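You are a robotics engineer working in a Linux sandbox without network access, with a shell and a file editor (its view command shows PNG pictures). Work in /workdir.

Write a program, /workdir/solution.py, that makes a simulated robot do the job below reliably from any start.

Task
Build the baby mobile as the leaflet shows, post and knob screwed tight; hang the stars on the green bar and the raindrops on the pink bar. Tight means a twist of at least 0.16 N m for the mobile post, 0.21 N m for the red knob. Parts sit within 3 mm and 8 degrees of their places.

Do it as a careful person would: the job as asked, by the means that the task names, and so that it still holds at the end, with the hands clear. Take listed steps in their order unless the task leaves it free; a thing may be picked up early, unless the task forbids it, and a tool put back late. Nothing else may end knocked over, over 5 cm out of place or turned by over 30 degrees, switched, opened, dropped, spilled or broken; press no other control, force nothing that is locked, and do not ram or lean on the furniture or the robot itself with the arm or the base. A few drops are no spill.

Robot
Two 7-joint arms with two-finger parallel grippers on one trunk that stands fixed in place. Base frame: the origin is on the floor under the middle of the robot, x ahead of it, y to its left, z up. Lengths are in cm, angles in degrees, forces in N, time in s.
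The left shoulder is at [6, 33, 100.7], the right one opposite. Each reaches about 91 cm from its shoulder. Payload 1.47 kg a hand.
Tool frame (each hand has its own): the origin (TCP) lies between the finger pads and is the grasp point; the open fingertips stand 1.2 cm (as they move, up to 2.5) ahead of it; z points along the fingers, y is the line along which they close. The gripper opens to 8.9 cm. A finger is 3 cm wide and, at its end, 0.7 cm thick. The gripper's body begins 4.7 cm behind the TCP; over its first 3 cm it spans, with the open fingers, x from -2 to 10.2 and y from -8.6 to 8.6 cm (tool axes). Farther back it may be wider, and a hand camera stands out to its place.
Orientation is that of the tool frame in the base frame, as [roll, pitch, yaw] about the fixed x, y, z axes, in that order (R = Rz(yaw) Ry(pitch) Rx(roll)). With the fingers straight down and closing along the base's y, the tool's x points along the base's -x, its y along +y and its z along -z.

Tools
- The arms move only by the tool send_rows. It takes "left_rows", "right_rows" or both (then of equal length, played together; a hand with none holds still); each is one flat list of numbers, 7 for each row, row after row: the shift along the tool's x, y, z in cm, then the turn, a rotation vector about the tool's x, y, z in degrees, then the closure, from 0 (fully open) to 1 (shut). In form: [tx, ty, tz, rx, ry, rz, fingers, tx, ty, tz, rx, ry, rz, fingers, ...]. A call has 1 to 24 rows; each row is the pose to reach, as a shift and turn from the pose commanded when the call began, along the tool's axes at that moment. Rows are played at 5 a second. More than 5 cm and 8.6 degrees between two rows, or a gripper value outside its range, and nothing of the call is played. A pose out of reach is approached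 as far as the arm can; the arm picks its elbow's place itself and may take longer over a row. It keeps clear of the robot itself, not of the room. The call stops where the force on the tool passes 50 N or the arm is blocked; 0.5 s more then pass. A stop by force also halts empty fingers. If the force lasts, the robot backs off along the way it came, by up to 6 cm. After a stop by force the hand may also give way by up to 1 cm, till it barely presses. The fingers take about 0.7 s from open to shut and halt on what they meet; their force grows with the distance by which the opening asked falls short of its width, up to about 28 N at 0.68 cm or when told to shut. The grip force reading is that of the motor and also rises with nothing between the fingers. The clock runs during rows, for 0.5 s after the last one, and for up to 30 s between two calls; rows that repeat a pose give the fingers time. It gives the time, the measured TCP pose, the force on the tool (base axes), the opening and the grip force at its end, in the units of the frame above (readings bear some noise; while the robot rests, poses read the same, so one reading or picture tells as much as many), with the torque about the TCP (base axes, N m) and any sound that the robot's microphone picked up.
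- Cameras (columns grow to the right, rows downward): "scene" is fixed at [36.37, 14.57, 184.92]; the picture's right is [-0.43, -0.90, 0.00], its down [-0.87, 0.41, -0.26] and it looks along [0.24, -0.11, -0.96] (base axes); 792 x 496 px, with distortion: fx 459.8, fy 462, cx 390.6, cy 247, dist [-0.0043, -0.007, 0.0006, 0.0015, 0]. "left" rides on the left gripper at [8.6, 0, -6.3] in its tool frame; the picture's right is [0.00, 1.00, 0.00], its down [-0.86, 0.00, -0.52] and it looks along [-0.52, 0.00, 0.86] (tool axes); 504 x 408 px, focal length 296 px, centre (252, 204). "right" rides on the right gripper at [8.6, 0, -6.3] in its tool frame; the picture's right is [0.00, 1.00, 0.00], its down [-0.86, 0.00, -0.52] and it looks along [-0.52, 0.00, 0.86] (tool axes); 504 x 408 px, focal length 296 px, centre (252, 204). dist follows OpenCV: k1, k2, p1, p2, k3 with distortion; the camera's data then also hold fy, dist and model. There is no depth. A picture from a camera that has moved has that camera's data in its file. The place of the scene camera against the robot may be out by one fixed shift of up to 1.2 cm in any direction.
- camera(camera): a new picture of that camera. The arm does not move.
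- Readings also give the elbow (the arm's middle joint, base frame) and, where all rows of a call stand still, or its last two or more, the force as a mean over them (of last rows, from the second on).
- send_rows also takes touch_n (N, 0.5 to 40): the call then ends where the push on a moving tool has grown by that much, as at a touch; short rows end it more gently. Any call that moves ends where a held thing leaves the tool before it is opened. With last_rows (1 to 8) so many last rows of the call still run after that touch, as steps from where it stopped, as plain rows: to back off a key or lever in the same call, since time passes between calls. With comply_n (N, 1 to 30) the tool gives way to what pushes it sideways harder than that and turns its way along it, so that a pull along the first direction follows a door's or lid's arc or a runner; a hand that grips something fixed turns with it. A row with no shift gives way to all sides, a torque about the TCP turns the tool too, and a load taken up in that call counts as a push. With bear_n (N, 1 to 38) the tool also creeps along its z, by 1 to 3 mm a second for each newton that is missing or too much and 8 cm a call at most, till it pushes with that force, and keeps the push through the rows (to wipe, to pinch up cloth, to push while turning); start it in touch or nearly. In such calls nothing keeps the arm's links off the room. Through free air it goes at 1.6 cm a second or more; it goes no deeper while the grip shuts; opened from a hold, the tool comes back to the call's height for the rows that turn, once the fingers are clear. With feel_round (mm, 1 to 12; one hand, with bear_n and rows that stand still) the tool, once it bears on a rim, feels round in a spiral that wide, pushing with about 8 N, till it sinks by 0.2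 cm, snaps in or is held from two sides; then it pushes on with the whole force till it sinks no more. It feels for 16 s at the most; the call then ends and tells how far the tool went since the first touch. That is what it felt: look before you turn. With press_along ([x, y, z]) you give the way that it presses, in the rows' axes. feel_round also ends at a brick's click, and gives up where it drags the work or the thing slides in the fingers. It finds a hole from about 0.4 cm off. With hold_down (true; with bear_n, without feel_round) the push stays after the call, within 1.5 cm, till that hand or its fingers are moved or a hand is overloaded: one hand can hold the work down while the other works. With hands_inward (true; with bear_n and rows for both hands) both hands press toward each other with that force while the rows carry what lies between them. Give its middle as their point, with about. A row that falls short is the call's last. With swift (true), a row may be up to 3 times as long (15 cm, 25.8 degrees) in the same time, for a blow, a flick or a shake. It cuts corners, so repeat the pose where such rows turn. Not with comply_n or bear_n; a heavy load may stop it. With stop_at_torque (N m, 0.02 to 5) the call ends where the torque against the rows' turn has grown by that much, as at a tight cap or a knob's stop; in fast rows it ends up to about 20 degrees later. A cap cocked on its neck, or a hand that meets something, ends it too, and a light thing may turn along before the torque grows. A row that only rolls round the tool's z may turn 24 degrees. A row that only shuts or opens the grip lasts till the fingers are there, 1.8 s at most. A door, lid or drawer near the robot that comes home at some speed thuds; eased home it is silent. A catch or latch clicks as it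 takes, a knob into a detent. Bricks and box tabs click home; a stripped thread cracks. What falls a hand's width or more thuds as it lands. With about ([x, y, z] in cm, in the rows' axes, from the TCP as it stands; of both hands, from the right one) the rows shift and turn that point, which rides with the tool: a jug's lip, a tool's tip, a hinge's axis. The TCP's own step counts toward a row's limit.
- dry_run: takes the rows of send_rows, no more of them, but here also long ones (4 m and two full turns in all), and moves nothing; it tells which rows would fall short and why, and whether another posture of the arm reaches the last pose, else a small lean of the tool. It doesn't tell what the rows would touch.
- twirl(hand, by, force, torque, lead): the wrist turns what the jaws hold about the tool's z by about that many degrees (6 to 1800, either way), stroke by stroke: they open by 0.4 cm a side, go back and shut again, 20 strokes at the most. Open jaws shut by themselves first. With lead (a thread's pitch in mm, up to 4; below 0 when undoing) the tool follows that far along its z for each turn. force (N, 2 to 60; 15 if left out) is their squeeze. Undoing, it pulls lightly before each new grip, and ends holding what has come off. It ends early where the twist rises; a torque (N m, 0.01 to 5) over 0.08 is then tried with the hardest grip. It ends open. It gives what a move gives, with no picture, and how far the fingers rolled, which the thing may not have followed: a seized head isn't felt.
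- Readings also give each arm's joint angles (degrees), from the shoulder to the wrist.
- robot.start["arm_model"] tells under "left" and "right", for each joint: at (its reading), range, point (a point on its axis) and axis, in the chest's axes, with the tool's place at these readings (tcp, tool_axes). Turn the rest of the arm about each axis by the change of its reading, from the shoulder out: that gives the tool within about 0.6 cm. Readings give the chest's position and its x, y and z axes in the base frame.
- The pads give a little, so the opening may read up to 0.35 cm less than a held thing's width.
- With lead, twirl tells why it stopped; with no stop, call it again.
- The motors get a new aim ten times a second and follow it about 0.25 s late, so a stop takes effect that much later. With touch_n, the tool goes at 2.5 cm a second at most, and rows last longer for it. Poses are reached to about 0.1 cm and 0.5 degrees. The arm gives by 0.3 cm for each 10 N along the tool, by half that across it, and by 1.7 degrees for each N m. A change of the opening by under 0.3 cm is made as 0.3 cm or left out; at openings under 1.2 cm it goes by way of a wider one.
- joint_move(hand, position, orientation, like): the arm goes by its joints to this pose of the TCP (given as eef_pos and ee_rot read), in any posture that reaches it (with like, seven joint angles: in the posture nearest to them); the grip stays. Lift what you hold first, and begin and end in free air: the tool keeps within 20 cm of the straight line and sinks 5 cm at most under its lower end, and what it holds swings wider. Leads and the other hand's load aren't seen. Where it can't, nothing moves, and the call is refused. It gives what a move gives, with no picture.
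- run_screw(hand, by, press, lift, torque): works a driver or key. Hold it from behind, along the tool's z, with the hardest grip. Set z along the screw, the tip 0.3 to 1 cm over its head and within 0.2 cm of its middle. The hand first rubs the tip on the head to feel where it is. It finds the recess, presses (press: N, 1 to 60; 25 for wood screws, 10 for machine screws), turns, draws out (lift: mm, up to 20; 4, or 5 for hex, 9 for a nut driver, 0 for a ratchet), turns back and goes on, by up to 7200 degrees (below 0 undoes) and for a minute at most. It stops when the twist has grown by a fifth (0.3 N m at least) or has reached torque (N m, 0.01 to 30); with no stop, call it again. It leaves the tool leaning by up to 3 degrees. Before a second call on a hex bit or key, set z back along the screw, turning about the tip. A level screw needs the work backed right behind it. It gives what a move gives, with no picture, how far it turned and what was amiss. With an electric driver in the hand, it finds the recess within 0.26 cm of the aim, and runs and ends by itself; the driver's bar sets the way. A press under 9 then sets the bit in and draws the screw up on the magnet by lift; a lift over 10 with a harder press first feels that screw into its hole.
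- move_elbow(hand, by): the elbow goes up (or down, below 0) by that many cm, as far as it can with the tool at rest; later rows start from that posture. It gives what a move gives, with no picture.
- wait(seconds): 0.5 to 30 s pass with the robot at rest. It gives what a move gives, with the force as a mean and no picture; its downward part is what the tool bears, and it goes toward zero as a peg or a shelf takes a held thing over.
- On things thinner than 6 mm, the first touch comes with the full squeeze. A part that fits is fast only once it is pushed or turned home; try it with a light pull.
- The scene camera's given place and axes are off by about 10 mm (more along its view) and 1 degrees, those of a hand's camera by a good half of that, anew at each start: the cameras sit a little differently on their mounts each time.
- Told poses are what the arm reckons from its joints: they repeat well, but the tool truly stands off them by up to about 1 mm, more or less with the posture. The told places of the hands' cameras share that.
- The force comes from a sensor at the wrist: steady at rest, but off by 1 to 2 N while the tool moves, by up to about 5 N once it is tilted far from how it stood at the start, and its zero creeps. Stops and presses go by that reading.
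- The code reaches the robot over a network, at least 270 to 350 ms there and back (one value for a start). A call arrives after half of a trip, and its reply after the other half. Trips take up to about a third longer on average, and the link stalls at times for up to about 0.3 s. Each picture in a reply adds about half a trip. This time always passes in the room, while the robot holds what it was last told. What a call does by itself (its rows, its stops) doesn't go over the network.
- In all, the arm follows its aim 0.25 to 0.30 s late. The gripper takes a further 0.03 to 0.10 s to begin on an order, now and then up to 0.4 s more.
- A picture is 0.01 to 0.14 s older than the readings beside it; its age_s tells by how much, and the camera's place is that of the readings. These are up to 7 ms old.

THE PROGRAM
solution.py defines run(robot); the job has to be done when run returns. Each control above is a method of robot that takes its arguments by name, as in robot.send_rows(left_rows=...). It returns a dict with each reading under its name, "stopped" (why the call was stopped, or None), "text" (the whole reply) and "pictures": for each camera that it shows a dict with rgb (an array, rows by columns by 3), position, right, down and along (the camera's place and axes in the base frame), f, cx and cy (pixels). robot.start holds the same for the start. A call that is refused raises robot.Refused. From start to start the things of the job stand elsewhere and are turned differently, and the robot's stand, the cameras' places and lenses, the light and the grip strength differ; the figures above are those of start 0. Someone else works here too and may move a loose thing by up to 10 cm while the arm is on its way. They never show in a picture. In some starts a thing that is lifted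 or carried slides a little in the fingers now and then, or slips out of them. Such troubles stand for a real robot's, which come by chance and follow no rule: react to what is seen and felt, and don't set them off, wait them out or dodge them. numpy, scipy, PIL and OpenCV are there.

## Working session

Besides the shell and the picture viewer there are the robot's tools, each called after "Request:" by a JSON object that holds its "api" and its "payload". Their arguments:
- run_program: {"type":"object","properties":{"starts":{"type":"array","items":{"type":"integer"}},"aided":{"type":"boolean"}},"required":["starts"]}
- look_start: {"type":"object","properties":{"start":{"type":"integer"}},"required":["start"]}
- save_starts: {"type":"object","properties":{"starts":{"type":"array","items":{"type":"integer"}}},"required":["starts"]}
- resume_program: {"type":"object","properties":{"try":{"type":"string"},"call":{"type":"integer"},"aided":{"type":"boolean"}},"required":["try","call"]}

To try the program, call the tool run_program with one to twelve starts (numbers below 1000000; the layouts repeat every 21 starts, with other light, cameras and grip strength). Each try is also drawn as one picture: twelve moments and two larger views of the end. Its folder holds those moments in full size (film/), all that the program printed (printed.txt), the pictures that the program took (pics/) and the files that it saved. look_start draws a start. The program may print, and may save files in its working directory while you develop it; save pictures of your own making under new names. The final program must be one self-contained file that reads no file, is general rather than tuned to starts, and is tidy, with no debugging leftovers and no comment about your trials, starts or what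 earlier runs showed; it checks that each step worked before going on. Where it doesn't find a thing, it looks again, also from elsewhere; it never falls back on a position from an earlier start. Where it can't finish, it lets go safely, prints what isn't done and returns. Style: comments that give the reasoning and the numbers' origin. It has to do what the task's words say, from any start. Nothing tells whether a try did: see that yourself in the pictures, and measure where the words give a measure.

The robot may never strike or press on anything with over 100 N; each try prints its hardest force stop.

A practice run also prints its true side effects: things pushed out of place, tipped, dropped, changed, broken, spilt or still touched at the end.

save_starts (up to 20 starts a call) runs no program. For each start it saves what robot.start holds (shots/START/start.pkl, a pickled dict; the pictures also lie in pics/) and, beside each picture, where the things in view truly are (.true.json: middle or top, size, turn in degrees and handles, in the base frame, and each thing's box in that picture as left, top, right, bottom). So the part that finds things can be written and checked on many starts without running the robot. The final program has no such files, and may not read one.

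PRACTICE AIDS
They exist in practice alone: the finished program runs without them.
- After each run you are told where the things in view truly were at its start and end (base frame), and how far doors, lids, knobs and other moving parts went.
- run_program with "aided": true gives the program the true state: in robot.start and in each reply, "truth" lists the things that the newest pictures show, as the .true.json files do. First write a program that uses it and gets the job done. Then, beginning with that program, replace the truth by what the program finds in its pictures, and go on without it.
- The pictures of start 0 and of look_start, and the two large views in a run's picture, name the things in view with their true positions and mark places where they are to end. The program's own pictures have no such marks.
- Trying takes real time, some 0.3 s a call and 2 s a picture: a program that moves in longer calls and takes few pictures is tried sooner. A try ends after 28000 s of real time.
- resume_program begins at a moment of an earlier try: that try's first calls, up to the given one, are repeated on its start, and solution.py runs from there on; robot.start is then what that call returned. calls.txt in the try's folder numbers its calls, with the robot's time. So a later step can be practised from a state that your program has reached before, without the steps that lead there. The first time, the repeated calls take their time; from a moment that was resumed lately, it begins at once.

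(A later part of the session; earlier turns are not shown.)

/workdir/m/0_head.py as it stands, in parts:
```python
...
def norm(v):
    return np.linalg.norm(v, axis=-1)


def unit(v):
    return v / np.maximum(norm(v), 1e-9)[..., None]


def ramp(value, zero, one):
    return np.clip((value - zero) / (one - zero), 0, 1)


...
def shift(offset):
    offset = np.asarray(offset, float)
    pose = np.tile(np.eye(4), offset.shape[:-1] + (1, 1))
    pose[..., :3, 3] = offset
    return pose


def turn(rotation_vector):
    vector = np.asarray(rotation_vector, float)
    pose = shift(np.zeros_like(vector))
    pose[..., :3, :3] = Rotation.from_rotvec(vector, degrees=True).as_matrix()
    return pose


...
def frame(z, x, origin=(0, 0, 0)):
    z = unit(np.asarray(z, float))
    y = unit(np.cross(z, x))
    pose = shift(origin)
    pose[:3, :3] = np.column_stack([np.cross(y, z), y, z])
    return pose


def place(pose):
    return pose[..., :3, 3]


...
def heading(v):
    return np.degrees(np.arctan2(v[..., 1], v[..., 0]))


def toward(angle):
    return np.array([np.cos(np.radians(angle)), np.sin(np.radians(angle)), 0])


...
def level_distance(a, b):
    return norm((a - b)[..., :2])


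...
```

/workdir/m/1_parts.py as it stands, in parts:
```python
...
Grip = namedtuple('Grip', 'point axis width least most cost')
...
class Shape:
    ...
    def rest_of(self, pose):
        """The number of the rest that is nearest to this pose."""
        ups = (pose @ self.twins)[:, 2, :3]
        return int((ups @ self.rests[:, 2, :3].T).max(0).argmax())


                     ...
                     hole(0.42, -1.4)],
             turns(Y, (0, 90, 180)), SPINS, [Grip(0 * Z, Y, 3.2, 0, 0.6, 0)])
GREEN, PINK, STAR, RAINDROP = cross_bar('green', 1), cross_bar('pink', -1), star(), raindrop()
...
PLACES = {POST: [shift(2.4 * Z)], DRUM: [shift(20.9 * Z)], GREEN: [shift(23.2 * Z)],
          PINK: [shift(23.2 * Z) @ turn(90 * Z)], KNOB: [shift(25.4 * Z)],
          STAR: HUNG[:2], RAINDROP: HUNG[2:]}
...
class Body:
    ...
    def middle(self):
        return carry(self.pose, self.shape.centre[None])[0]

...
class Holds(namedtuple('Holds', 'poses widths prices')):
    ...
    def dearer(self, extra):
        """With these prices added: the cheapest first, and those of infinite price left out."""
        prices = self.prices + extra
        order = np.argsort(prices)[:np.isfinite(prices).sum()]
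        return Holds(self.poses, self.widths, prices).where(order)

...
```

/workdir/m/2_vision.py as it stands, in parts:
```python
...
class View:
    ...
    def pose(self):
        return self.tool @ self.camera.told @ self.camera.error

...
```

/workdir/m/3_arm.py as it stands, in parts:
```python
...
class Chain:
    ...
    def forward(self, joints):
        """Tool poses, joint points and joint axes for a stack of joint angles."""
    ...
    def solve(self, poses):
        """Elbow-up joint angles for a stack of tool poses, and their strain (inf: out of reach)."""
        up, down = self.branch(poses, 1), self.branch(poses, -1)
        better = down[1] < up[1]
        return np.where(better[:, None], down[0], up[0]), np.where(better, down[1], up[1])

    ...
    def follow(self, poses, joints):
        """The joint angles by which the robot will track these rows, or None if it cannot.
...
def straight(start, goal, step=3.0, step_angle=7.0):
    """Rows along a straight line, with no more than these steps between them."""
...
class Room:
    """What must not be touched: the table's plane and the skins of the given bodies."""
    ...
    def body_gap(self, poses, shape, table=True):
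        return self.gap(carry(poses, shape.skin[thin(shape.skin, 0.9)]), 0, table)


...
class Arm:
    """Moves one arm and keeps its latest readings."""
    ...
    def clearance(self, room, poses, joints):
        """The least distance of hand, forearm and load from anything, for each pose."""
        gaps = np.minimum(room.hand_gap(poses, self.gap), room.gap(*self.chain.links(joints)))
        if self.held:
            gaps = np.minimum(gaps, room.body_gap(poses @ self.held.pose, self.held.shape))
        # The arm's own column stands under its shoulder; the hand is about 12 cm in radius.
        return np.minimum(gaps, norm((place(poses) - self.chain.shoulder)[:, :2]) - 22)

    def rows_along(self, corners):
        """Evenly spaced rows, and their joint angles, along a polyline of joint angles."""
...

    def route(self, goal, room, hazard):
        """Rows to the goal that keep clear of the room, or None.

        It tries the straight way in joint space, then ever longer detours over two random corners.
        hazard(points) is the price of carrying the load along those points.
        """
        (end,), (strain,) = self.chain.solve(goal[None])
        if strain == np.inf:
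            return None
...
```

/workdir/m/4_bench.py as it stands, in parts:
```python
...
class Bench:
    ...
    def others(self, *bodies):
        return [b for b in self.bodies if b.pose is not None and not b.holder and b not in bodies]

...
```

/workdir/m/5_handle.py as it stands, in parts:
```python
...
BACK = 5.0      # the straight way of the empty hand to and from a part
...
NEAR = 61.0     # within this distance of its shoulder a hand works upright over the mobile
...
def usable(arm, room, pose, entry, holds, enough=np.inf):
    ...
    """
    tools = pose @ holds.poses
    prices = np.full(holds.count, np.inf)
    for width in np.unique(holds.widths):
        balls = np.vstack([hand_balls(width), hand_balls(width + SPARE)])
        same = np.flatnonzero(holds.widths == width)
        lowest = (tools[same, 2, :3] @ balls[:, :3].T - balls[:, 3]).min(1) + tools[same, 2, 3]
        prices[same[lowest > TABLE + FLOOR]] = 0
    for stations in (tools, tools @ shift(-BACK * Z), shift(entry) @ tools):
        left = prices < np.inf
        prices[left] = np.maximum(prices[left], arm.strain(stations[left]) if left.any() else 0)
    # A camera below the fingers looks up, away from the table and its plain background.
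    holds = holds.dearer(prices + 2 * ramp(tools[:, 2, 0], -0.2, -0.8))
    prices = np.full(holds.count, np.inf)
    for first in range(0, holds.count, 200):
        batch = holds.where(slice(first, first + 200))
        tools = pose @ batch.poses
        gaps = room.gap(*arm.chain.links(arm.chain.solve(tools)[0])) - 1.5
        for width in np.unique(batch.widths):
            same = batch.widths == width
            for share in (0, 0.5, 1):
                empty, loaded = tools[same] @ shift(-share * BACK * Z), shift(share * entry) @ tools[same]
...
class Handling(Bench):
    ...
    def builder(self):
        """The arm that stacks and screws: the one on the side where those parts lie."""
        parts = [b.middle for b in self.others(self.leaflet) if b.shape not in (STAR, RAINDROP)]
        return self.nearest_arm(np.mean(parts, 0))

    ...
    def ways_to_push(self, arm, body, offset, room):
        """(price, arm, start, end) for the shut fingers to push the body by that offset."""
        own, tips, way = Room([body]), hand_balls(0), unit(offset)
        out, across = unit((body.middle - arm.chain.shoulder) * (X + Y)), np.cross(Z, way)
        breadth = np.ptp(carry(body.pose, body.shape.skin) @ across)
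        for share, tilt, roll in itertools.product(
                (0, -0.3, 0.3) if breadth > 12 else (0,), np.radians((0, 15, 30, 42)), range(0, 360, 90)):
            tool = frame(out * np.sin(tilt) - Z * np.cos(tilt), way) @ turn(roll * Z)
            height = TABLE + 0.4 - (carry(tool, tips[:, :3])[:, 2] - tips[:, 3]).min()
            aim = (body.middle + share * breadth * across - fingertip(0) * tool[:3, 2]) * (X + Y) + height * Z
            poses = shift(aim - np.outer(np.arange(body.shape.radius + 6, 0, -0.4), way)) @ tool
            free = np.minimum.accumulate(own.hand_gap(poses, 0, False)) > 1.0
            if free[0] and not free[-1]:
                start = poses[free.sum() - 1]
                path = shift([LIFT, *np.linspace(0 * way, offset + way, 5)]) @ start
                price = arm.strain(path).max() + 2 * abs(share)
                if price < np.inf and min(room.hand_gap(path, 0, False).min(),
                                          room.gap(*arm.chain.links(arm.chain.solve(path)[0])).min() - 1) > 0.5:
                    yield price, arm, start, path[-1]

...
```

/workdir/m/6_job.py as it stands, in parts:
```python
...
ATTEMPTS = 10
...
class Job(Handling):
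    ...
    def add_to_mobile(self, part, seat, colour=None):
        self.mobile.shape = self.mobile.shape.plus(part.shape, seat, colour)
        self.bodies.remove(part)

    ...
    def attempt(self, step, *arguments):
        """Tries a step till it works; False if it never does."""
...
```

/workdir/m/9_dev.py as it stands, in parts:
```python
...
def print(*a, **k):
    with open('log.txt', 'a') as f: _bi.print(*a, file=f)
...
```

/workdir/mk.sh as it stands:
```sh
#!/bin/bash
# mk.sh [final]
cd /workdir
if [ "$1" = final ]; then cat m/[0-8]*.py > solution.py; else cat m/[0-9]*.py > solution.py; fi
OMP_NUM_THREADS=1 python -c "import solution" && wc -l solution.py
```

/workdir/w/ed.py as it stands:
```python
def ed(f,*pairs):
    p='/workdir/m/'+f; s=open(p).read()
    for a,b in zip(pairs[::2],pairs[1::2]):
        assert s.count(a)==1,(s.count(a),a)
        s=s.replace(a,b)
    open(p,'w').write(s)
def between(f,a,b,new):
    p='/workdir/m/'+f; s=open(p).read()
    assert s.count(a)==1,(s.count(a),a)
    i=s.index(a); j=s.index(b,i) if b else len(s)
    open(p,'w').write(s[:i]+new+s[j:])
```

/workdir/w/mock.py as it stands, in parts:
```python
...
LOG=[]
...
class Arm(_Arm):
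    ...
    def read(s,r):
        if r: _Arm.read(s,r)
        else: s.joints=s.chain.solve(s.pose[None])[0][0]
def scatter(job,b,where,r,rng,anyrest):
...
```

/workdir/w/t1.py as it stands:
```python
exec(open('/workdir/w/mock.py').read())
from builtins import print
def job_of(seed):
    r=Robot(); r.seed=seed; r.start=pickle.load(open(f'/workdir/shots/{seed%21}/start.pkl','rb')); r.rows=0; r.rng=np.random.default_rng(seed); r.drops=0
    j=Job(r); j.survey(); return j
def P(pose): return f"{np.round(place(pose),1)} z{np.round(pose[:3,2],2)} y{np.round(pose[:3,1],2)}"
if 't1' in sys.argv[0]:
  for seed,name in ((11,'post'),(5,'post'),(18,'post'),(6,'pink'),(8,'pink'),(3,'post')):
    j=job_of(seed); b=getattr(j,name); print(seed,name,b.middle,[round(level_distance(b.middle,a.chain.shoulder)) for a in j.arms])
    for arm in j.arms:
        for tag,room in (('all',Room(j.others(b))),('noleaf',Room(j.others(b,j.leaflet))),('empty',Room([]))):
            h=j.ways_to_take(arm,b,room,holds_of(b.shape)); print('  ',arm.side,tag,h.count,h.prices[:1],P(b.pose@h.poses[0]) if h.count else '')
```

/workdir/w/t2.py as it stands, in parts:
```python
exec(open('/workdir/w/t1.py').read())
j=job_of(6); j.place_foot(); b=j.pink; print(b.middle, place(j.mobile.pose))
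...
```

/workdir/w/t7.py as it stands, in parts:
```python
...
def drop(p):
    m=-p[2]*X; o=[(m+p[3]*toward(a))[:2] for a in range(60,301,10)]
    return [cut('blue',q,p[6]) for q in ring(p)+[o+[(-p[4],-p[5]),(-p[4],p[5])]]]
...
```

```bash
cd /workdir; cat w/m0.txt | cut -c1-600; cat > w/drop.py <<'E'
# dropped-part recovery in the belief-only mock: python w/drop.py part seed...
exec(open('/workdir/w/t1.py').read())
def prep(seed,name):
    j=job_of(seed%21); j.robot.rng=rng=np.random.default_rng(seed)
    sh=j.builder.chain.shoulder
    here=place(j.mobile.pose); d=level_distance(here,sh)
    if d>NEAR: j.mobile.pose=shift(unit((sh-here)*(X+Y))*(d-NEAR+0.5))@j.mobile.pose
    order=[j.post,j.drum,j.green,j.pink,j.knob]
    part={'post':j.post,'drum':j.drum,'green':j.green,'pink':j.pink,'knob':j.knob,'star':j.bodies[5],'rain':j.bodies[7]}[name]
    j.mobile.pose=j.mobile.pose@turn(rng.uniform(0,360)*Z)
    for b in order:
        if b is part: break
        j.add_to_mobile(b,PLACES[b.shape][0])
    for b in j.others(j.mobile,j.leaflet):
        if Room([j.mobile]).body_gap(b.pose[None],b.shape,False)[0]<0.6: scatter(j,b,b.middle,6,rng,False)
    w=rng.random()**2
    scatter(j,part,place(j.mobile.pose)*(1-w)+part.middle*w,6,rng,True)
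    return j,part
def one(name,seed):
    j,part=prep(seed,name); LOG.clear(); t=time.process_time()
    d=f'{name} {seed} at {np.round(part.middle[:2])} d{level_distance(part.middle,place(j.mobile.pose)):.0f} rest {part.shape.rest_of(part.pose)}'
    im=top(j.others(),f'{name} {seed}',2.4)
    step={'post':(j.screw,part,.16),'knob':(j.screw,part,.2),'star':(j.hang,STAR),'rain':(j.hang,RAINDROP)}.get(name,(j.stack,part))
    if name in('star','rain'): j.bodies.remove(j.bodies[j.bodies.index(part)+1])
    global ATTEMPTS; ATTEMPTS=3
    ok=j.attempt(*step)
    print('OK ' if ok else 'BAD',d,f'cpu {time.process_time()-t:.0f}:','; '.join(LOG).replace('. ',' ').replace('.]',']')[:700],flush=True)
    cv2.imwrite(f'/workdir/w/drop_{name}_{seed}.jpg',im)
if 'drop' in sys.argv[0]:
    for name in sys.argv[1].split(','):
        for s in range(int(sys.argv[2]),int(sys.argv[3])): one(name,s)
E
export OMP_NUM_THREADS=1; (timeout 560 python w/drop.py knob 0 24 > w/m0.txt 2>&1 &) ; timeout 560 python w/drop.py drum,pink,green 0 12 > w/m1.txt 2>&1; sleep 5; cat w/m0.txt w/m1.txt
```

```text
#6 cpu 54 rows 1292: foot [62  9]; push pink bar [88 13]; push pink bar [84 10]; aside post l [58 50] 0;   TROUBLE screw the left arm has no free way ['start_thread', 'fetch', 'move_aside', 'set_down', 'set_down', 'go', 'travel']; aside knob l [65 35] 0; turn 60; turn 90
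OK  knob 0 at [65. 12.] d12 rest 0 cpu 5: aside knob l [62 30] 0
OK  knob 1 at [73.  9.] d14 rest 2 cpu 19: aside knob l [65 30] 2; aside knob l [62 42] 1; aside knob l [62 42] 0
OK  knob 2 at [63. 16.] d17 rest 2 cpu 8: aside knob l [65 35] 1; aside knob l [65 35] 0
OK  knob 3 at [56.  8.] d10 rest 0 cpu 8: aside knob l [58 25] 0
OK  knob 4 at [72.  3.] d17 rest 0 cpu 5: aside knob l [65 30] 0
OK  knob 5 at [68. 19.] d17 rest 0 cpu 2: 
OK  knob 6 at [67.  9.] d10 rest 1 cpu 9: aside knob l [65 35] 1; aside knob l [65 35] 0
OK  knob 7 at [65. 11.] d10 rest 0 cpu 4: aside knob l [62 30] 0
OK  knob 8 at [54.  7.] d24 rest 0 cpu 2: 
OK  knob 9 at [70.  4.] d11 rest 0 cpu 5: aside knob l [65 32] 0
Trying again, since the left arm has no free way.
OK  knob 10 at [57. 23.] d10 rest 2 cpu 120:   TROUBLE screw the left arm has no free way ['start_thread', 'fetch', 'move_aside', 'set_down', 'set_down', 'go', 'travel'];   slow screw 59; aside knob l [58 60] 2; aside knob l [55 65] 1; aside knob l [55 65] 0;   slow screw 61
Trying again, since the knob is out of reach.
Trying again, since the knob is out of reach.
Trying again, since the knob is out of reach.
BAD knob 11 at [70.  0.] d13 rest 1 cpu 29:   TROUBLE screw the knob is out of reach ['start_thread', 'fetch', 'move_aside', 'free'];   TROUBLE screw the knob is out of reach ['start_thread', 'fetch', 'move_aside', 'free'];   TROUBLE screw the knob is out of reach ['start_thread', 'fetch', 'move_aside', 'free']
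OK  knob 12 at [75. 37.] d31 rest 1 cpu 6: aside knob l [65 35] 1; aside knob l [65 35] 0
OK  drum 0 at [65. 13.] d12 rest 0 cpu 4: 
OK  drum 1 at [72. 29.] d28 rest 1 cpu 2: 
OK  drum 2 at [ 68. -10.] d16 rest 1 cpu 3: 
OK  drum 3 at [57.  9.] d11 rest 0 cpu 4: 
OK  drum 4 at [77.  6.] d23 rest 1 cpu 3: 
OK  drum 5 at [66. 25.] d22 rest 0 cpu 4: 
OK  drum 6 at [65. 15.] d13 rest 1 cpu 3: 
OK  drum 7 at [71. 14.] d16 rest 0 cpu 3: 
OK  drum 8 at [56. -1.] d15 rest 0 cpu 6: 
OK  drum 9 at [51. 11.] d10 rest 1 cpu 5: 
OK  drum 10 at [58. 22.] d11 rest 1 cpu 4: 
OK  drum 11 at [63. 13.] d15 rest 1 cpu 3: 
OK  pink 0 at [72. 16.] d19 rest 1 cpu 2: 
OK  pink 1 at [62. 23.] d19 rest 2 cpu 3: 
OK  pink 2 at [74.  4.] d18 rest 1 cpu 10: aside pink bar r [68 25] 1
OK  pink 3 at [56. 10.] d12 rest 0 cpu 3: 
OK  pink 4 at [68.  8.] d16 rest 0 cpu 2: 
OK  pink 5 at [59. 26.] d22 rest 0 cpu 2: 
OK  pink 6 at [66. 13.] d12 rest 2 cpu 6: aside pink bar l [62 30] 2
OK  pink 7 at [61. 28.] d25 rest 1 cpu 2: 
OK  pink 8 at [85. 16.] d39 rest 1 cpu 11: push pink bar [85 16]; push pink bar [80 17]; aside pink bar l [55 10] 1
Trying again, since the left arm has no free way.
OK  pink 9 at [72. -1.] d14 rest 2 cpu 22: aside pink bar r [55 32] 2;   TROUBLE stack the left arm has no free way ['bring', 'go', 'travel']
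OK  pink 10 at [43. 31.] d13 rest 2 cpu 4: 
OK  pink 11 at [58. 12.] d12 rest 0 cpu 2: 
OK  green 0 at [71. 16.] d19 rest 1 cpu 3: 
OK  green 1 at [56. 29.] d25 rest 1 cpu 2: 
OK  green 2 at [74.  5.] d17 rest 1 cpu 7: aside green bar r [62 35] 1
OK  green 3 at [59. 11.] d14 rest 0 cpu 2: 
OK  green 4 at [59.  7.] d10 rest 2 cpu 3: 
Trying again, since the left arm has no free way.
Trying again, since the left arm has no free way.
OK  green 5 at [54. 16.] d13 rest 2 cpu 21:   TROUBLE stack the left arm has no free way ['bring', 'go', 'travel'];   TROUBLE stack the left arm has no free way ['bring', 'go', 'travel']
OK  green 6 at [62. 16.] d13 rest 2 cpu 7: 
OK  green 7 at [51. 16.] d15 rest 0 cpu 2: 
OK  green 8 at [54. 19.] d35 rest 2 cpu 3: 
OK  green 9 at [72. -0.] d13 rest 2 cpu 9: aside green bar r [52 30] 2
OK  green 10 at [43. 31.] d13 rest 2 cpu 2: 
Trying again, since the left arm has no free way.
Trying again, since the left arm has no free way.
OK  green 11 at [59. 10.] d10 rest 2 cpu 17:   TROUBLE stack the left arm has no free way ['bring', 'go', 'travel'];   TROUBLE stack the left arm has no free way ['bring', 'go', 'travel']
```

```bash
cd /workdir; tail -n +17 w/m0.txt | cut -c1-400; cat > w/t2.py <<'E'
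exec(open('/workdir/w/drop.py').read())
_r=Arm.route
def route(s,goal,room,hz):
    r=_r(s,goal,room,hz)
    if r is None:
        (end,),(strain,)=s.chain.solve(goal[None])
        print(' NOROUTE',s.side,'from',P(s.pose),np.round(s.joints),'to',P(goal),np.round(end),round(strain,2),'ends',s.clearance(room,np.array([s.pose,goal]),np.array([s.joints,end])))
        poses,joints=s.rows_along(np.array([s.joints,end]))
        print('   direct',np.round(s.clearance(room,poses,joints),1), s.chain.follow(poses,s.joints) is not None)
    return r
Arm.route=route
for n,s in (('green',5),('green',11),('pink',9),('knob',10)): one(n,s)
E
OMP_NUM_THREADS=1 python w/t2.py
```

```text
OK  knob 12 at [75. 37.] d31 rest 1 cpu 6: aside knob l [65 35] 1; aside knob l [65 35] 0
 NOROUTE left from [47.2 13.  81.8] z[ 0.8   0.32 -0.5 ] y[ 0.37 -0.93  0.  ] [ 63.  39.  -4. 132.  87. -57. -11.] to [57.  12.1 99.5] z[-0.15 -0.85  0.5 ] y[ 0.98 -0.18 -0.  ] [ -4.  48.  -0.  99.  96. 123.  39.] 0.8 ends [3.69 2.58]
   direct [  3.7   0.2  -4.4  -8.9 -13.  -16.8 -20.3 -23.3 -25.8 -27.8 -29.1 -29.8 -29.9 -29.4 -28.1 -26.1 -23.5 -20.2 -16.2 -11.6  -6.9  -2.2  -1.4  -1.1  -0.3  -0.4  -0.4   0.8
   2.6] True
Trying again, since the left arm has no free way.
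 NOROUTE left from [47.2 13.  86.8] z[ 0.8   0.32 -0.5 ] y[ 0.37 -0.93  0.  ] [ 62.  30.  -3. 132.  92. -57. -20.] to [53.  -2.  99.5] z[0.81 0.29 0.5 ] y[-0.34  0.94 -0.  ] [  61.   40.   -0.  112. -113.  112.  -30.] 1.07 ends [4.   2.55]
   direct [  4.    4.    3.2   0.1   0.2   0.1  -1.2  -3.3  -5.5  -7.7  -9.9 -12.1 -14.4 -16.6 -18.8 -20.8 -22.7 -24.4 -25.8 -26.9 -27.7 -28.  -28.  -27.4 -26.3 -24.7 -22.6 -19.9
 -16.8 -13.2  -9.3  -5.2  -0.8   1.1   0.5   0.    0.1   0.3   2.5] True
Trying again, since the left arm has no free way.
OK  green 5 at [54. 16.] d13 rest 2 cpu 21:   TROUBLE stack the left arm has no free way ['bring', 'go', 'travel'];   TROUBLE stack the left arm has no free way ['bring', 'go', 'travel']
 NOROUTE left from [48.7  7.7 81.8] z[ 0.85  0.18 -0.5 ] y[ 0.21 -0.98  0.  ] [ 70.  40. -10. 130.  81. -51. -11.] to [ 52.  -10.1  99.5] z[0.6  0.63 0.5 ] y[-0.72  0.69 -0.  ] [  66.   70.   -0.   60. -103.  124.  -61.] 0.98 ends [3.12 2.55]
   direct [  3.1   0.9   0.1  -1.9  -4.2  -6.4  -8.7 -11.1 -13.4 -15.8 -18.  -20.2 -22.3 -24.4 -26.5 -28.3 -30.1 -31.7 -33.  -34.1 -34.8 -35.1 -34.9 -34.2 -33.  -31.1 -28.6 -25.3
 -21.6 -17.5 -13.1  -8.5  -3.6  -0.4   1.6   2.    0.5   0.8   2.6] True
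Trying again, since the left arm has no free way.
 NOROUTE left from [48.7  7.7 86.8] z[ 0.85  0.18 -0.5 ] y[ 0.21 -0.98  0.  ] [ 71.  32. -11. 130.  86. -51. -21.] to [55.5 10.4 99.5] z[-0.21 -0.84  0.5 ] y[ 0.97 -0.24 -0.  ] [ -2.  48.  -0.  99.  95. 123.  39.] 0.78 ends [4.   2.66]
   direct [  4.    4.    0.   -4.6  -9.  -13.  -16.7 -19.8 -22.4 -24.5 -25.9 -26.8 -26.9 -26.4 -25.2 -23.4 -20.8 -17.6 -13.7  -9.1  -4.1  -1.3  -0.5  -0.2  -0.2   0.1   1.2   2.7] True
Trying again, since the left arm has no free way.
OK  green 11 at [59. 10.] d10 rest 2 cpu 20:   TROUBLE stack the left arm has no free way ['bring', 'go', 'travel'];   TROUBLE stack the left arm has no free way ['bring', 'go', 'travel']
 NOROUTE left from [48.4 28.7 81.8] z[ 0.75  0.43 -0.5 ] y[ 0.5  -0.87  0.  ] [ 33.  34.   6. 150.  67. -64.   2.] to [56.4 -2.9 98.7] z[0.63 0.59 0.5 ] y[-0.69  0.73 -0.  ] [  59.   59.   -0.   79. -103.  120.  -48.] 0.92 ends [4.   1.93]
   direct [  4.    2.4  -0.3  -2.9  -5.4  -7.8 -10.1 -12.3 -14.4 -16.6 -18.6 -20.6 -22.4 -24.2 -25.8 -27.3 -28.7 -30.  -31.2 -32.1 -32.9 -33.4 -33.6 -33.4 -32.8 -31.8 -30.3 -28.2
 -25.6 -22.3 -18.6 -14.7 -10.5  -6.2  -2.6  -0.7   0.2   0.3   0.2   0.1   1.9] True
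Trying again, since the left arm has no free way.
OK  pink 9 at [72. -1.] d14 rest 2 cpu 20: aside pink bar r [55 32] 2;   TROUBLE stack the left arm has no free way ['bring', 'go', 'travel']
 NOROUTE left from [57.2 22.1 82.3] z[-0.14  0.69 -0.71] y[0.98 0.2  0.  ] [ 27.  42.  -1.  87. -33.  84. 141.] to [57.3 60.7 82.3] z[ 0.18 -0.68 -0.71] y[-0.97 -0.26  0.  ] [ -43.   48.   -0.   76.   39.   83. -133.] 0.49 ends [1.2 4. ]
   direct [ 1.2  2.1  1.9  1.2  0.7  0.5  0.2 -0.2 -1.1 -1.3 -3.  -3.4 -2.8 -1.4 -0.6 -0.2 -0.  -0.1 -0.1  0.1  0.8  1.4  1.6  1.9  2.1  2.2  2.4  2.7  3.1  3.6  4.   4.   4. ] True
Trying again, since the left arm has no free way.
OK  knob 10 at [57. 23.] d10 rest 2 cpu 111:   TROUBLE screw the left arm has no free way ['start_thread', 'fetch', 'move_aside', 'set_down', 'set_down', 'go', 'travel'];   slow screw 54; aside knob l [58 60] 2; aside knob l [55 65] 1; aside knob l [55 65] 0;   slow screw 57
```

```bash
cd /workdir; python - <<'E'
exec(open('w/ed.py').read())
between('3_arm.py','    def route(self, goal, room, hazard):','        if self.held:\n            price += hazard',
'''    def doorways(self, pose, joints, count):
        """Joint angles at the pose or, ever more often, at a pose 10 cm back from it or over it."""
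        ways = (Z, -pose[:3, 2], unit((self.chain.shoulder - place(pose)) * (X + Y)))
        paths = (self.chain.follow(straight(pose, shift(10 * way) @ pose), joints) for way in ways)
        ends = np.array([joints] + [path[-1] for path in paths if path is not None])
        far = self.random.random(count) < np.linspace(-0.2, 2, count)
        return ends[far * self.random.integers(len(ends), size=count), None]

    def route(self, goal, room, hazard):
        """Rows to the goal that keep clear of the room, or None.

        It tries the straight way in joint space, then ever longer detours over random corners.
        hazard(points) is the price of carrying the load along those points.
        """
        (end,), (strain,) = self.chain.solve(goal[None])
        if strain == np.inf:
            return None
        start, count = self.joints, 600
        first, last = self.doorways(self.pose, start, count), self.doorways(goal, end, count)
        share = self.random.choice((0, 0.15, 0.35), (count, 2, 1)) * [[1], [-1]] + [[0], [1]]
        detour = self.random.normal((0, -14, 0, 6, 0, 0, 0), (14, 14, 0, 18, 0, 10, 0), (count, 2, 7))
        detour[..., 5] -= detour[..., 1] + detour[..., 3]  # the wrist keeps the tool's pitch
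        detour *= np.linspace(0, 1.5, count)[:, None, None]
        middle = np.clip(first + share * (last - first) + detour, *(self.chain.range + (8, -8)).T)
        corners = np.concatenate([0 * first + start, first, middle, last, 0 * last + end], 1)
        halves = corners.repeat(2, 1)
        halves = (halves[:, 1:] + halves[:, :-1]) / 2
        points = place(self.chain.forward(halves.reshape(-1, 7))[0]).reshape(count, -1, 3)
        price = norm(np.diff(points, axis=1)).sum(1) + 0.1 * norm(np.diff(corners, axis=1)).sum(1)
''')
ed('5_handle.py','''    for stations in (tools, tools @ shift(-BACK * Z), shift(entry) @ tools):
''','''    prices[tools[:, 2, 2] > 0.1] = np.inf  # fingers that point upward put the wrist near the table
    for stations in (tools, tools @ shift(-BACK * Z), shift(entry) @ tools):
''',
'''        for share, tilt, roll in itertools.product(
                (0, -0.3, 0.3) if breadth > 12 else (0,), np.radians((0, 15, 30, 42)), range(0, 360, 90)):
            tool = frame(out * np.sin(tilt) - Z * np.cos(tilt), way) @ turn(roll * Z)
''','''        leans = [toward(heading(out) + aside) * np.tan(np.radians(tilt))
                 for tilt in (20, 32, 43) for aside in (0, -45, 45)]
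        for share, lean, roll in itertools.product(
                (0, -0.3, 0.3) if breadth > 12 else (0,), [0, *leans], range(0, 360, 90)):
            tool = frame(lean - Z, way) @ turn(roll * Z)
''')
ed('1_parts.py',"[Grip(0 * Z, Y, 3.2, 0, 0.6, 0)])","[Grip(0 * Z, Y, 3.2, 0, 0.6, 0), Grip(0 * Z, Z, 2.8, 0.4, 1.0, 1)])")
E
export OMP_NUM_THREADS=1; cat w/m0.txt | tail -n +18 | cut -c1-300; pkill -f drop.py; (timeout 560 python w/drop.py knob 10 24 > w/m0.txt 2>&1 &) ; python w/t2.py | cut -c1-400;  timeout 400 python w/drop.py post,star,rain 0 8 > w/m1.txt 2>&1; sleep 5; cat w/m0.txt w/m1.txt
```

```text
OK  knob 13 at [80. -2.] d28 rest 2 cpu 13: aside knob l [62 20] 2; aside knob l [62 20] 1; aside knob l [62 20] 0
OK  knob 14 at [61.  8.] d10 rest 1 cpu 6: aside knob l [62 25] 1; aside knob l [65 30] 0
Trying again, since the left arm has no free way.
Trying again, since the left arm has no free way.
OK  knob 15 at [59. -3.] d11 rest 0 cpu 23:   TROUBLE screw the left arm has no free way ['start_thread', 'fetch', 'move_aside', 'take', 'go', 'travel'];   TROUBLE screw the left arm has no free way ['start_thread', 'fetch', 'move_aside', 'set_down', 'set_down', 'go', 'travel']; aside knob l [65 35]
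OK  knob 16 at [68. 18.] d15 rest 1 cpu 8: aside knob l [65 32] 1; aside knob l [65 32] 0
OK  knob 17 at [52.  0.] d10 rest 1 cpu 7: aside knob l [60 32] 0
OK  knob 18 at [72.  5.] d13 rest 2 cpu 13: aside knob l [65 30] 2; aside knob l [65 35] 1; aside knob l [65 35] 0
Trying again, since the knob is out of reach.
Trying again, since the knob is out of reach.
Trying again, since the knob is out of reach.
BAD knob 19 at [82.  6.] d23 rest 0 cpu 24:   TROUBLE screw the knob is out of reach ['start_thread', 'fetch', 'move_aside', 'free'];   TROUBLE screw the knob is out of reach ['start_thread', 'fetch', 'move_aside', 'free'];   TROUBLE screw the knob is out of reach ['start_thread', 'fetch', 'move_asi
OK  knob 20 at [70. 10.] d13 rest 1 cpu 6: aside knob l [62 30] 1; aside knob l [65 32] 0
OK  knob 21 at [53. 13.] d12 rest 1 cpu 4: aside knob l [62 30] 0
OK  knob 22 at [67. 18.] d16 rest 0 cpu 1: 
Trying again, since the left arm has no free way.
OK  knob 23 at [68. 18.] d21 rest 2 cpu 8: aside knob l [65 30] 1;   TROUBLE screw the left arm has no free way ['start_thread', 'fetch', 'move_aside', 'take', 'go', 'travel']; aside knob l [65 30] 0
Still running in the background as job /tmp/bash_jobs.1000/4986e29e1c28 (pid 5343).
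```

```bash
cd /workdir; tail -n +16 /tmp/bash_jobs.1000/4986e29e1c28/stdout; cat w/m0.txt w/m1.txt | grep -v ^Trying | cut -c1-500; ps aux | grep 'w/' | grep -v grep
```

```text
Trying again, since the left arm has no free way.
OK  knob 23 at [68. 18.] d21 rest 2 cpu 8: aside knob l [65 30] 1;   TROUBLE screw the left arm has no free way ['start_thread', 'fetch', 'move_aside', 'take', 'go', 'travel']; aside knob l [65 30] 0
OK  knob 10 at [57. 23.] d10 rest 2 cpu 60: aside knob l [58 60] 2; aside knob l [55 65] 1; aside knob l [55 65] 0;   slow screw 60
OK  knob 11 at [70.  0.] d13 rest 1 cpu 11: aside knob l [65 28] 1; aside knob l [65 30] 0
OK  knob 12 at [75. 37.] d31 rest 1 cpu 8: aside knob l [65 35] 1; aside knob l [65 35] 0
OK  knob 13 at [80. -2.] d28 rest 2 cpu 12: aside knob l [62 20] 2; aside knob l [62 20] 1; aside knob l [62 20] 0
OK  knob 14 at [61.  8.] d10 rest 1 cpu 6: aside knob l [62 25] 1; aside knob l [65 30] 0
BAD knob 15 at [59. -3.] d11 rest 0 cpu 34:   TROUBLE screw the left arm has no free way ['start_thread', 'fetch', 'move_aside', 'take', 'go', 'travel'];   TROUBLE screw the left arm has no free way ['start_thread', 'fetch', 'move_aside', 'take', 'go', 'travel'];   TROUBLE screw the left arm has no free way ['start_thread', 'fetch', 'move_aside', 'set_down', 'set_down', 'go', 'travel']
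OK  knob 16 at [68. 18.] d15 rest 1 cpu 7: aside knob l [65 32] 1; aside knob l [65 32] 0
OK  knob 17 at [52.  0.] d10 rest 1 cpu 6: aside knob l [60 32] 0
OK  knob 18 at [72.  5.] d13 rest 2 cpu 13: aside knob l [65 30] 2; aside knob l [65 35] 1; aside knob l [65 35] 0
BAD knob 19 at [82.  6.] d23 rest 0 cpu 29:   TROUBLE screw the knob is out of reach ['start_thread', 'fetch', 'move_aside', 'free'];   TROUBLE screw the knob is out of reach ['start_thread', 'fetch', 'move_aside', 'free'];   TROUBLE screw the knob is out of reach ['start_thread', 'fetch', 'move_aside', 'free']
OK  knob 20 at [70. 10.] d13 rest 1 cpu 11: aside knob l [62 30] 1; aside knob l [65 32] 0
OK  knob 21 at [53. 13.] d12 rest 1 cpu 4: aside knob l [62 30] 0
OK  knob 22 at [67. 18.] d16 rest 0 cpu 2: 
OK  knob 23 at [68. 18.] d21 rest 2 cpu 10: aside knob l [65 30] 1;   TROUBLE screw the left arm has no free way ['start_thread', 'fetch', 'move_aside', 'take', 'go', 'travel']; aside knob l [65 30] 0
OK  drum 0 at [65. 13.] d12 rest 0 cpu 4: 
OK  drum 1 at [72. 29.] d28 rest 1 cpu 2: 
OK  drum 2 at [ 68. -10.] d16 rest 1 cpu 3: 
OK  drum 3 at [57.  9.] d11 rest 0 cpu 4: 
OK  drum 4 at [77.  6.] d23 rest 1 cpu 3: 
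OK  drum 5 at [66. 25.] d22 rest 0 cpu 4: 
OK  drum 6 at [65. 15.] d13 rest 1 cpu 3: 
OK  drum 7 at [71. 14.] d16 rest 0 cpu 3: 
OK  drum 8 at [56. -1.] d15 rest 0 cpu 6: 
OK  drum 9 at [51. 11.] d10 rest 1 cpu 5: 
OK  drum 10 at [58. 22.] d11 rest 1 cpu 4: 
OK  drum 11 at [63. 13.] d15 rest 1 cpu 3: 
OK  pink 0 at [72. 16.] d19 rest 1 cpu 2: 
OK  pink 1 at [62. 23.] d19 rest 2 cpu 3: 
OK  pink 2 at [74.  4.] d18 rest 1 cpu 10: aside pink bar r [68 25] 1
OK  pink 3 at [56. 10.] d12 rest 0 cpu 3: 
OK  pink 4 at [68.  8.] d16 rest 0 cpu 2: 
OK  pink 5 at [59. 26.] d22 rest 0 cpu 2: 
OK  pink 6 at [66. 13.] d12 rest 2 cpu 6: aside pink bar l [62 30] 2
OK  pink 7 at [61. 28.] d25 rest 1 cpu 2: 
OK  pink 8 at [85. 16.] d39 rest 1 cpu 11: push pink bar [85 16]; push pink bar [80 17]; aside pink bar l [55 10] 1
OK  pink 9 at [72. -1.] d14 rest 2 cpu 22: aside pink bar r [55 32] 2;   TROUBLE stack the left arm has no free way ['bring', 'go', 'travel']
OK  pink 10 at [43. 31.] d13 rest 2 cpu 4: 
OK  pink 11 at [58. 12.] d12 rest 0 cpu 2: 
OK  green 0 at [71. 16.] d19 rest 1 cpu 3: 
OK  green 1 at [56. 29.] d25 rest 1 cpu 2: 
OK  green 2 at [74.  5.] d17 rest 1 cpu 7: aside green bar r [62 35] 1
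OK  green 3 at [59. 11.] d14 rest 0 cpu 2: 
OK  green 4 at [59.  7.] d10 rest 2 cpu 3: 
OK  green 5 at [54. 16.] d13 rest 2 cpu 21:   TROUBLE stack the left arm has no free way ['bring', 'go', 'travel'];   TROUBLE stack the left arm has no free way ['bring', 'go', 'travel']
OK  green 6 at [62. 16.] d13 rest 2 cpu 7: 
OK  green 7 at [51. 16.] d15 rest 0 cpu 2: 
OK  green 8 at [54. 19.] d35 rest 2 cpu 3: 
OK  green 9 at [72. -0.] d13 rest 2 cpu 9: aside green bar r [52 30] 2
OK  green 10 at [43. 31.] d13 rest 2 cpu 2: 
OK  green 11 at [59. 10.] d10 rest 2 cpu 17:   TROUBLE stack the left arm has no free way ['bring', 'go', 'travel'];   TROUBLE stack the left arm has no free way ['bring', 'go', 'travel']
```

```bash
cd /workdir; kill -INT 5352; sleep 3; tail -n 30 /tmp/bash_jobs.1000/4986e29e1c28/stderr | cut -c1-200;  tail -n +18 /tmp/bash_jobs.1000/4986e29e1c28/stdout | cut -c1-300 | head -30
```

```text
Traceback (most recent call last):
  File "/workdir/w/t2.py", line 12, in <module>
    for n,s in (('green',5),('green',11),('pink',9),('knob',10)): one(n,s)
                                                                  ~~~^^^^^
  File "<string>", line 26, in one
  File "<string>", line 77, in attempt
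  File "<string>", line 2079, in attempt
  File "<string>", line 73, in f
  File "<string>", line 1852, in stack
  File "<string>", line 1443, in fetch
  File "<string>", line 1569, in move_aside
  File "<string>", line 1563, in serves
  File "<string>", line 1431, in plan
  File "<string>", line 1375, in usable
  File "<string>", line 903, in hand_gap
  File "<string>", line 896, in gap
  File "scipy/spatial/_ckdtree.pyx", line 829, in scipy.spatial._ckdtree.cKDTree.query
KeyboardInterrupt
Trying again, since there is no way to hold the green bar.
Trying again, since there is no way to hold the green bar.
Trying again, since there is no way to hold the green bar.
BAD green 5 at [54. 16.] d13 rest 2 cpu 449: aside green bar l [60 55] 2; aside green bar l [60 55] 2; aside green bar l [60 55] 2; aside green bar l [60 55] 2; aside green bar l [60 55] 2; aside green bar l [60 55] 2; aside green bar l [60 55] 2; aside green bar l [60 55] 2; aside green bar l [60 5
Trying again, since there is no way to hold the green bar.
Trying again, since there is no way to hold the green bar.
```

```bash
cd /workdir; kill -- -$(cat /tmp/bash_jobs.1000/4986e29e1c28/pid); python - <<'E'
exec(open('w/ed.py').read())
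ed('5_handle.py','''    prices[tools[:, 2, 2] > 0.1] = np.inf  # fingers that point upward put the wrist near the table
''','',
'''    # A camera below the fingers looks up, away from the table and its plain background.
    holds = holds.dearer(prices + 2 * ramp(tools[:, 2, 0], -0.2, -0.8))
''','''    # Fingers that point upward, or a camera below them, lose the table as a plain background.
    holds = holds.dearer(prices + 2 * ramp(tools[:, 2, 0], -0.2, -0.8) + 4 * ramp(tools[:, 2, 2], 0, 1))
''')
ed('3_arm.py','np.linspace(0, 1.5, count)[:, None, None]','(2.5 * np.linspace(0, 1, count) ** 1.3)[:, None, None]')
E
sed -i "s/^for n,s in .*/for a in sys.argv[1:]: one(a.split(':')[0],int(a.split(':')[1]))/" w/t2.py
export OMP_NUM_THREADS=1; (timeout 300 python -u w/t2.py knob:15 knob:23 > w/m0.txt 2>&1 &); timeout 300 python -u w/t2.py green:5 green:11 pink:9 > w/m1.txt 2>&1; sleep 15; cut -c1-300 w/m0.txt w/m1.txt
```

```text
 NOROUTE left from [ 33.   45.  103.7] z[-0. -0. -1.] y[ 0.37 -0.93  0.  ] [-24. -36.   0. 138.  -0.  79.  -2.] to [56.2 -5.3 81.6] z[ 0.38  0.33 -0.87] y[ 0.66 -0.75  0.  ] [ 46.  41.  -0.  88. -37.  56. 110.] 0.36 ends [4.   1.28]
   direct [ 4.   4.   4.   4.   4.   4.   4.   4.   4.   1.6 -0.9 -1.6 -2.4 -2.6 -3.5 -2.5 -0.4  1.3] True
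Trying again, since the left arm has no free way.
 NOROUTE left from [57.8 -3.2 82.2] z[ 0.49  0.1  -0.87] y[ 0.2  -0.98  0.  ] [ 39.  32.   1. 105. -47.  33.  88.] to [65.  36.  82.2] z[-0.   -0.5  -0.87] y[-1.  0.  0.] [ -13.   38.   -0.   90.   33.   63. -121.] 0.39 ends [1.28 4.  ]
   direct [ 1.3  0.1 -1.5 -2.4 -3.  -3.8 -4.  -3.7 -3.5 -2.5 -1.3  1.3  2.1  2.3  2.6  3.   3.6  4.   4. ] True
Trying again, since the left arm has no free way.
OK  knob 15 at [59. -3.] d11 rest 0 cpu 28:   TROUBLE screw the left arm has no free way ['start_thread', 'fetch', 'move_aside', 'take', 'go', 'travel'];   TROUBLE screw the left arm has no free way ['start_thread', 'fetch', 'move_aside', 'set_down', 'set_down', 'go', 'travel']; aside knob l [65 35]
 NOROUTE left from [67.2 33.8 81.5] z[-0.25 -0.43 -0.87] y[ 0.87 -0.5   0.  ] [-15.  55.  11.  61.  15.  83.  48.] to [61.8 24.4 79.3] z[ 0.43  0.75 -0.5 ] y[ 0.87 -0.5   0.  ] [ 28.  38.  -0. 108. -74.  64. 141.] 1.07 ends [ 3.67 -0.07]
   direct [ 3.7  1.5 -0.2 -0.3 -0.4 -0.5 -1.  -1.2 -1.2 -1.2 -0.8 -2.  -1.  -0.1  1.2 -0.1] True
Trying again, since the left arm has no free way.
OK  knob 23 at [68. 18.] d21 rest 2 cpu 12: aside knob l [65 30] 1;   TROUBLE screw the left arm has no free way ['start_thread', 'fetch', 'move_aside', 'take', 'go', 'travel']; aside knob l [65 30] 0
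OK  green 5 at [54. 16.] d13 rest 2 cpu 6: 
OK  green 11 at [59. 10.] d10 rest 2 cpu 6: 
 NOROUTE left from [48.4 28.7 81.8] z[ 0.75  0.43 -0.5 ] y[ 0.5  -0.87  0.  ] [ 32.  34.   7. 150.  67. -65.   2.] to [56.4 -2.9 98.7] z[0.63 0.59 0.5 ] y[-0.69  0.73 -0.  ] [  59.   59.   -0.   79. -103.  120.  -48.] 0.92 ends [4.   1.93]
   direct [  4.    2.4  -0.3  -2.9  -5.3  -7.7 -10.  -12.2 -14.3OK  post 6 at [64. 14.] d12 rest 1 cpu 10: aside post l [62 30] 0
OK  post 7 at [50. -3.] d10 rest 1 cpu 8: aside post l [62 50] 0
OK  star 0 at [ 59. -13.] d15 rest 0 cpu 7: 
  0.1   0.1   1.9] True
Trying again, since the left arm has no free way.
OK  pink 9 at [72. -1.] d14 rest 2 cpu 34: aside pink bar r [55 32] 2;   TROUBLE stack the left arm has no free way ['bring', 'go', 'travel']
```

```bash
cd /workdir; pkill -f drop.py; cat w/cfg.json; ./mk.sh; df -h /workdir | tail -1; free -g | head -2
```

```text
{"views":1}
2256 solution.py
/dev/vda        252G  6.4G   75G   8% /
               total        used        free      shared  buff/cache   available
Mem:               3           0           3           0           0           3
```

Request:
{"api": "run_program", "payload": {"starts": [46,47,48,49,50,53], "aided": true}}

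```text
start 46: the program ran to its end; ended at 2077 s after 1161 calls; force stops 0; side effects: none; picture: runs/023_start46/film.png
truly, at the start (base frame, cm): mobile foot middle [63.3, -7.3, 75.9], turned 106.0 degrees; mobile drum middle [80.1, 20.3, 75.5], turned -78.0 degrees; green cross bar middle [59.3, 19.0, 74.8], turned -89.0 degrees; pink cross bar middle [65.2, 21.0, 74.8], turned -90.0 degrees; wooden star middle [62.3, -23.3, 74.8], turned -89.0 degrees; wooden star middle [80.3, -36.8, 74.8], turned -77.0 degrees; wooden raindrop middle [67.1, -34.6, 74.8], turned -115.0 degrees; wooden raindrop middle [75.9, -21.6, 74.8], turned -106.0 degrees; mobile post middle [71.7, 15.6, 75.6], turned -102.0 degrees; red knob middle [79.2, 0.3, 75.4], turned 50.0 degrees
truly, at the end (base frame, cm): mobile foot middle [62.5, 8.7, 75.9], turned -148.0 degrees; mobile drum middle [62.5, 8.6, 94.9], turned 29.0 degrees; green cross bar middle [62.6, 8.6, 97.2], turned 84.0 degrees; pink cross bar middle [62.5, 8.7, 97.2], turned 174.0 degrees; wooden star middle [63.7, 20.0, 93.9], turned 176.0 degrees; wooden star middle [68.4, -41.2, 74.8], turned 22.0 degrees; wooden raindrop middle [67.1, -34.6, 74.8], turned -115.0 degrees; wooden raindrop middle [75.9, -21.6, 74.8], turned -106.0 degrees; mobile post middle [62.5, 8.7, 87.8], turned -73.0 degrees; red knob middle [62.5, 8.7, 99.4], turned -57.0 degrees

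start 47: the program ran to its end; ended at 1865 s after 1069 calls; force stops 0; side effects: none; picture: runs/023_start47/film.png
truly, at the start (base frame, cm): mobile foot middle [60.7, 3.0, 75.9], turned 74.0 degrees; mobile drum middle [71.7, 32.6, 75.5], turned 161.0 degrees; green cross bar middle [52.6, 33.3, 74.8], turned -97.0 degrees; pink cross bar middle [61.0, 34.5, 74.8], turned 92.0 degrees; wooden star middle [57.2, -13.1, 74.8], turned -53.0 degrees; wooden star middle [72.9, -24.7, 74.8], turned -109.0 degrees; wooden raindrop middle [58.8, -25.7, 74.8], turned -63.0 degrees; wooden raindrop middle [70.0, -12.2, 74.8], turned -97.0 degrees; mobile post middle [89.7, 19.5, 75.6], turned -74.0 degrees; red knob middle [74.4, 22.5, 75.4], turned -139.0 degrees
truly, at the end (base frame, cm): mobile foot middle [61.1, 3.4, 75.9], turned 86.0 degrees; mobile drum middle [61.1, 3.4, 94.9], turned 144.0 degrees; green cross bar middle [61.1, 3.4, 97.2], turned -170.0 degrees; pink cross bar middle [61.1, 3.4, 97.2], turned -81.0 degrees; wooden star middle [72.5, 5.4, 94.0], turned 99.0 degrees; wooden star middle [49.7, 1.2, 93.9], turned -80.0 degrees; wooden raindrop middle [59.2, 14.6, 93.4], turned -170.0 degrees; wooden raindrop middle [63.0, -7.9, 93.4], turned 10.0 degrees; mobile post middle [61.1, 3.4, 87.8], turned 31.0 degrees; red knob middle [61.1, 3.4, 99.4], turned -58.0 degrees

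start 48: the program ran to its end; ended at 1839 s after 1022 calls; force stops 0; side effects: none; picture: runs/023_start48/film.png
truly, at the start (base frame, cm): mobile foot middle [69.2, -2.8, 75.9], turned -11.0 degrees; mobile drum middle [77.5, 31.0, 75.5], turned -174.0 degrees; green cross bar middle [57.5, 37.3, 74.8], turned 49.0 degrees; pink cross bar middle [87.5, 12.8, 74.8], turned -78.0 degrees; wooden star middle [56.7, -17.2, 74.8], turned -74.0 degrees; wooden star middle [76.2, -25.4, 74.8], turned -86.0 degrees; wooden raindrop middle [63.5, -34.1, 74.8], turned -87.0 degrees; wooden raindrop middle [73.5, -16.3, 74.8], turned -89.0 degrees; mobile post middle [67.8, 17.8, 75.6], turned 153.0 degrees; red knob middle [54.7, 0.1, 75.4], turned -149.0 degrees
truly, at the end (base frame, cm): mobile foot middle [62.8, 8.5, 75.9], turned -176.0 degrees; mobile drum middle [62.8, 8.6, 94.9], turned -23.0 degrees; green cross bar middle [62.8, 8.5, 97.2], turned -173.0 degrees; pink cross bar middle [62.8, 8.5, 97.2], turned -81.0 degrees; wooden star middle [74.0, 10.0, 93.9], turned 97.0 degrees; wooden star middle [51.5, 7.1, 93.9], turned -83.0 degrees; wooden raindrop middle [61.1, 19.7, 93.4], turned -171.0 degrees; wooden raindrop middle [64.6, -2.6, 93.4], turned 8.0 degrees; mobile post middle [62.8, 8.5, 87.8], turned -11.0 degrees; red knob middle [62.8, 8.5, 99.4], turned -124.0 degrees

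start 49: the program ran to its end; ended at 1380 s after 794 calls; force stops 0; side effects: none; picture: runs/023_start49/film.png
truly, at the start (base frame, cm): mobile foot middle [70.6, -4.0, 75.9], turned 3.0 degrees; mobile drum middle [75.5, 23.2, 75.5], turned 100.0 degrees; green cross bar middle [51.4, 25.6, 74.8], turned -86.0 degrees; pink cross bar middle [59.0, 33.6, 74.8], turned 101.0 degrees; wooden star middle [57.0, -23.5, 74.8], turned -117.0 degrees; wooden star middle [72.1, -30.8, 74.8], turned -84.0 degrees; wooden raindrop middle [54.9, -36.4, 74.8], turned -97.0 degrees; wooden raindrop middle [71.8, -19.9, 74.8], turned -88.0 degrees; mobile post middle [56.0, -1.0, 75.6], turned -69.0 degrees; red knob middle [68.1, 19.7, 75.4], turned -138.0 degrees
truly, at the end (base frame, cm): mobile foot middle [60.3, -0.8, 75.9], turned 75.0 degrees; mobile drum middle [60.4, -0.8, 94.9], turned 116.0 degrees; green cross bar middle [60.4, -0.9, 97.2], turned -161.0 degrees; pink cross bar middle [60.4, -0.9, 97.2], turned -71.0 degrees; wooden star middle [71.3, 2.9, 93.9], turned 110.0 degrees; wooden star middle [49.8, -4.7, 93.9], turned -71.0 degrees; wooden raindrop middle [64.1, -11.7, 93.4], turned 19.0 degrees; wooden raindrop middle [56.7, 9.7, 93.4], turned -161.0 degrees; mobile post middle [60.3, -0.8, 87.8], turned 26.0 degrees; red knob middle [60.3, -0.8, 99.4], turned 28.0 degrees

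start 50: the program ran to its end; ended at 2413 s after 1411 calls; force stops 0; side effects: none; picture: runs/023_start50/film.png
truly, at the start (base frame, cm): mobile foot middle [60.7, -15.6, 75.9], turned -160.0 degrees; mobile drum middle [64.7, 1.3, 75.5], turned -19.0 degrees; green cross bar middle [54.2, 10.4, 74.8], turned -101.0 degrees; pink cross bar middle [79.9, 10.4, 74.8], turned 95.0 degrees; wooden star middle [57.6, -34.0, 74.8], turned -72.0 degrees; wooden star middle [74.8, -47.0, 74.8], turned -85.0 degrees; wooden raindrop middle [56.1, -43.6, 74.8], turned -76.0 degrees; wooden raindrop middle [78.5, -35.0, 74.8], turned -105.0 degrees; mobile post middle [87.4, -16.3, 75.6], turned -163.0 degrees; red knob middle [62.0, 9.7, 75.4], turned 134.0 degrees
truly, at the end (base frame, cm): mobile foot middle [57.1, -1.2, 75.9], turned -17.0 degrees; mobile drum middle [57.0, -1.3, 94.9], turned 162.0 degrees; green cross bar middle [57.1, -1.3, 97.2], turned 176.0 degrees; pink cross bar middle [57.1, -1.3, 97.2], turned -94.0 degrees; wooden star middle [68.7, -2.1, 93.9], turned 86.0 degrees; wooden star middle [45.8, -0.6, 93.9], turned 87.0 degrees; wooden raindrop middle [57.9, 10.0, 93.4], turned 176.0 degrees; wooden raindrop middle [56.4, -12.8, 93.4], turned -4.0 degrees; mobile post middle [57.1, -1.2, 87.8], turned 99.0 degrees; red knob middle [57.1, -1.2, 99.4], turned 11.0 degrees

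start 53: the program ran to its end; ended at 553 s after 208 calls; force stops 0; side effects: none; picture: runs/023_start53/film.png
truly, at the start (base frame, cm): mobile foot middle [65.9, -6.5, 75.9], turned -28.0 degrees; mobile drum middle [68.2, 24.9, 75.5], turned 176.0 degrees; green cross bar middle [52.6, 15.8, 74.8], turned 90.0 degrees; pink cross bar middle [60.2, 25.9, 74.8], turned -95.0 degrees; wooden star middle [59.2, -22.4, 74.8], turned -105.0 degrees; wooden star middle [73.5, -32.4, 74.8], turned -111.0 degrees; wooden raindrop middle [59.5, -34.6, 74.8], turned -108.0 degrees; wooden raindrop middle [73.3, -23.0, 74.8], turned -94.0 degrees; mobile post middle [88.0, 1.3, 75.6], turned -79.0 degrees; red knob middle [79.3, 15.0, 75.4], turned -119.0 degrees
truly, at the end (base frame, cm): mobile foot middle [56.1, -1.0, 75.9], turned -31.0 degrees; mobile drum middle [68.2, 24.9, 75.5], turned 176.0 degrees; green cross bar middle [60.0, 44.9, 74.8], turned -180.0 degrees; pink cross bar middle [60.2, 25.9, 74.8], turned -95.0 degrees; wooden star middle [59.2, -22.4, 74.8], turned -105.0 degrees; wooden star middle [73.5, -32.4, 74.8], turned -111.0 degrees; wooden raindrop middle [59.5, -34.6, 74.8], turned -108.0 degrees; wooden raindrop middle [73.3, -23.0, 74.8], turned -94.0 degrees; mobile post middle [90.6, 1.7, 75.6], turned 6.0 degrees; red knob middle [79.3, 15.0, 75.4], turned -119.0 degrees
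```

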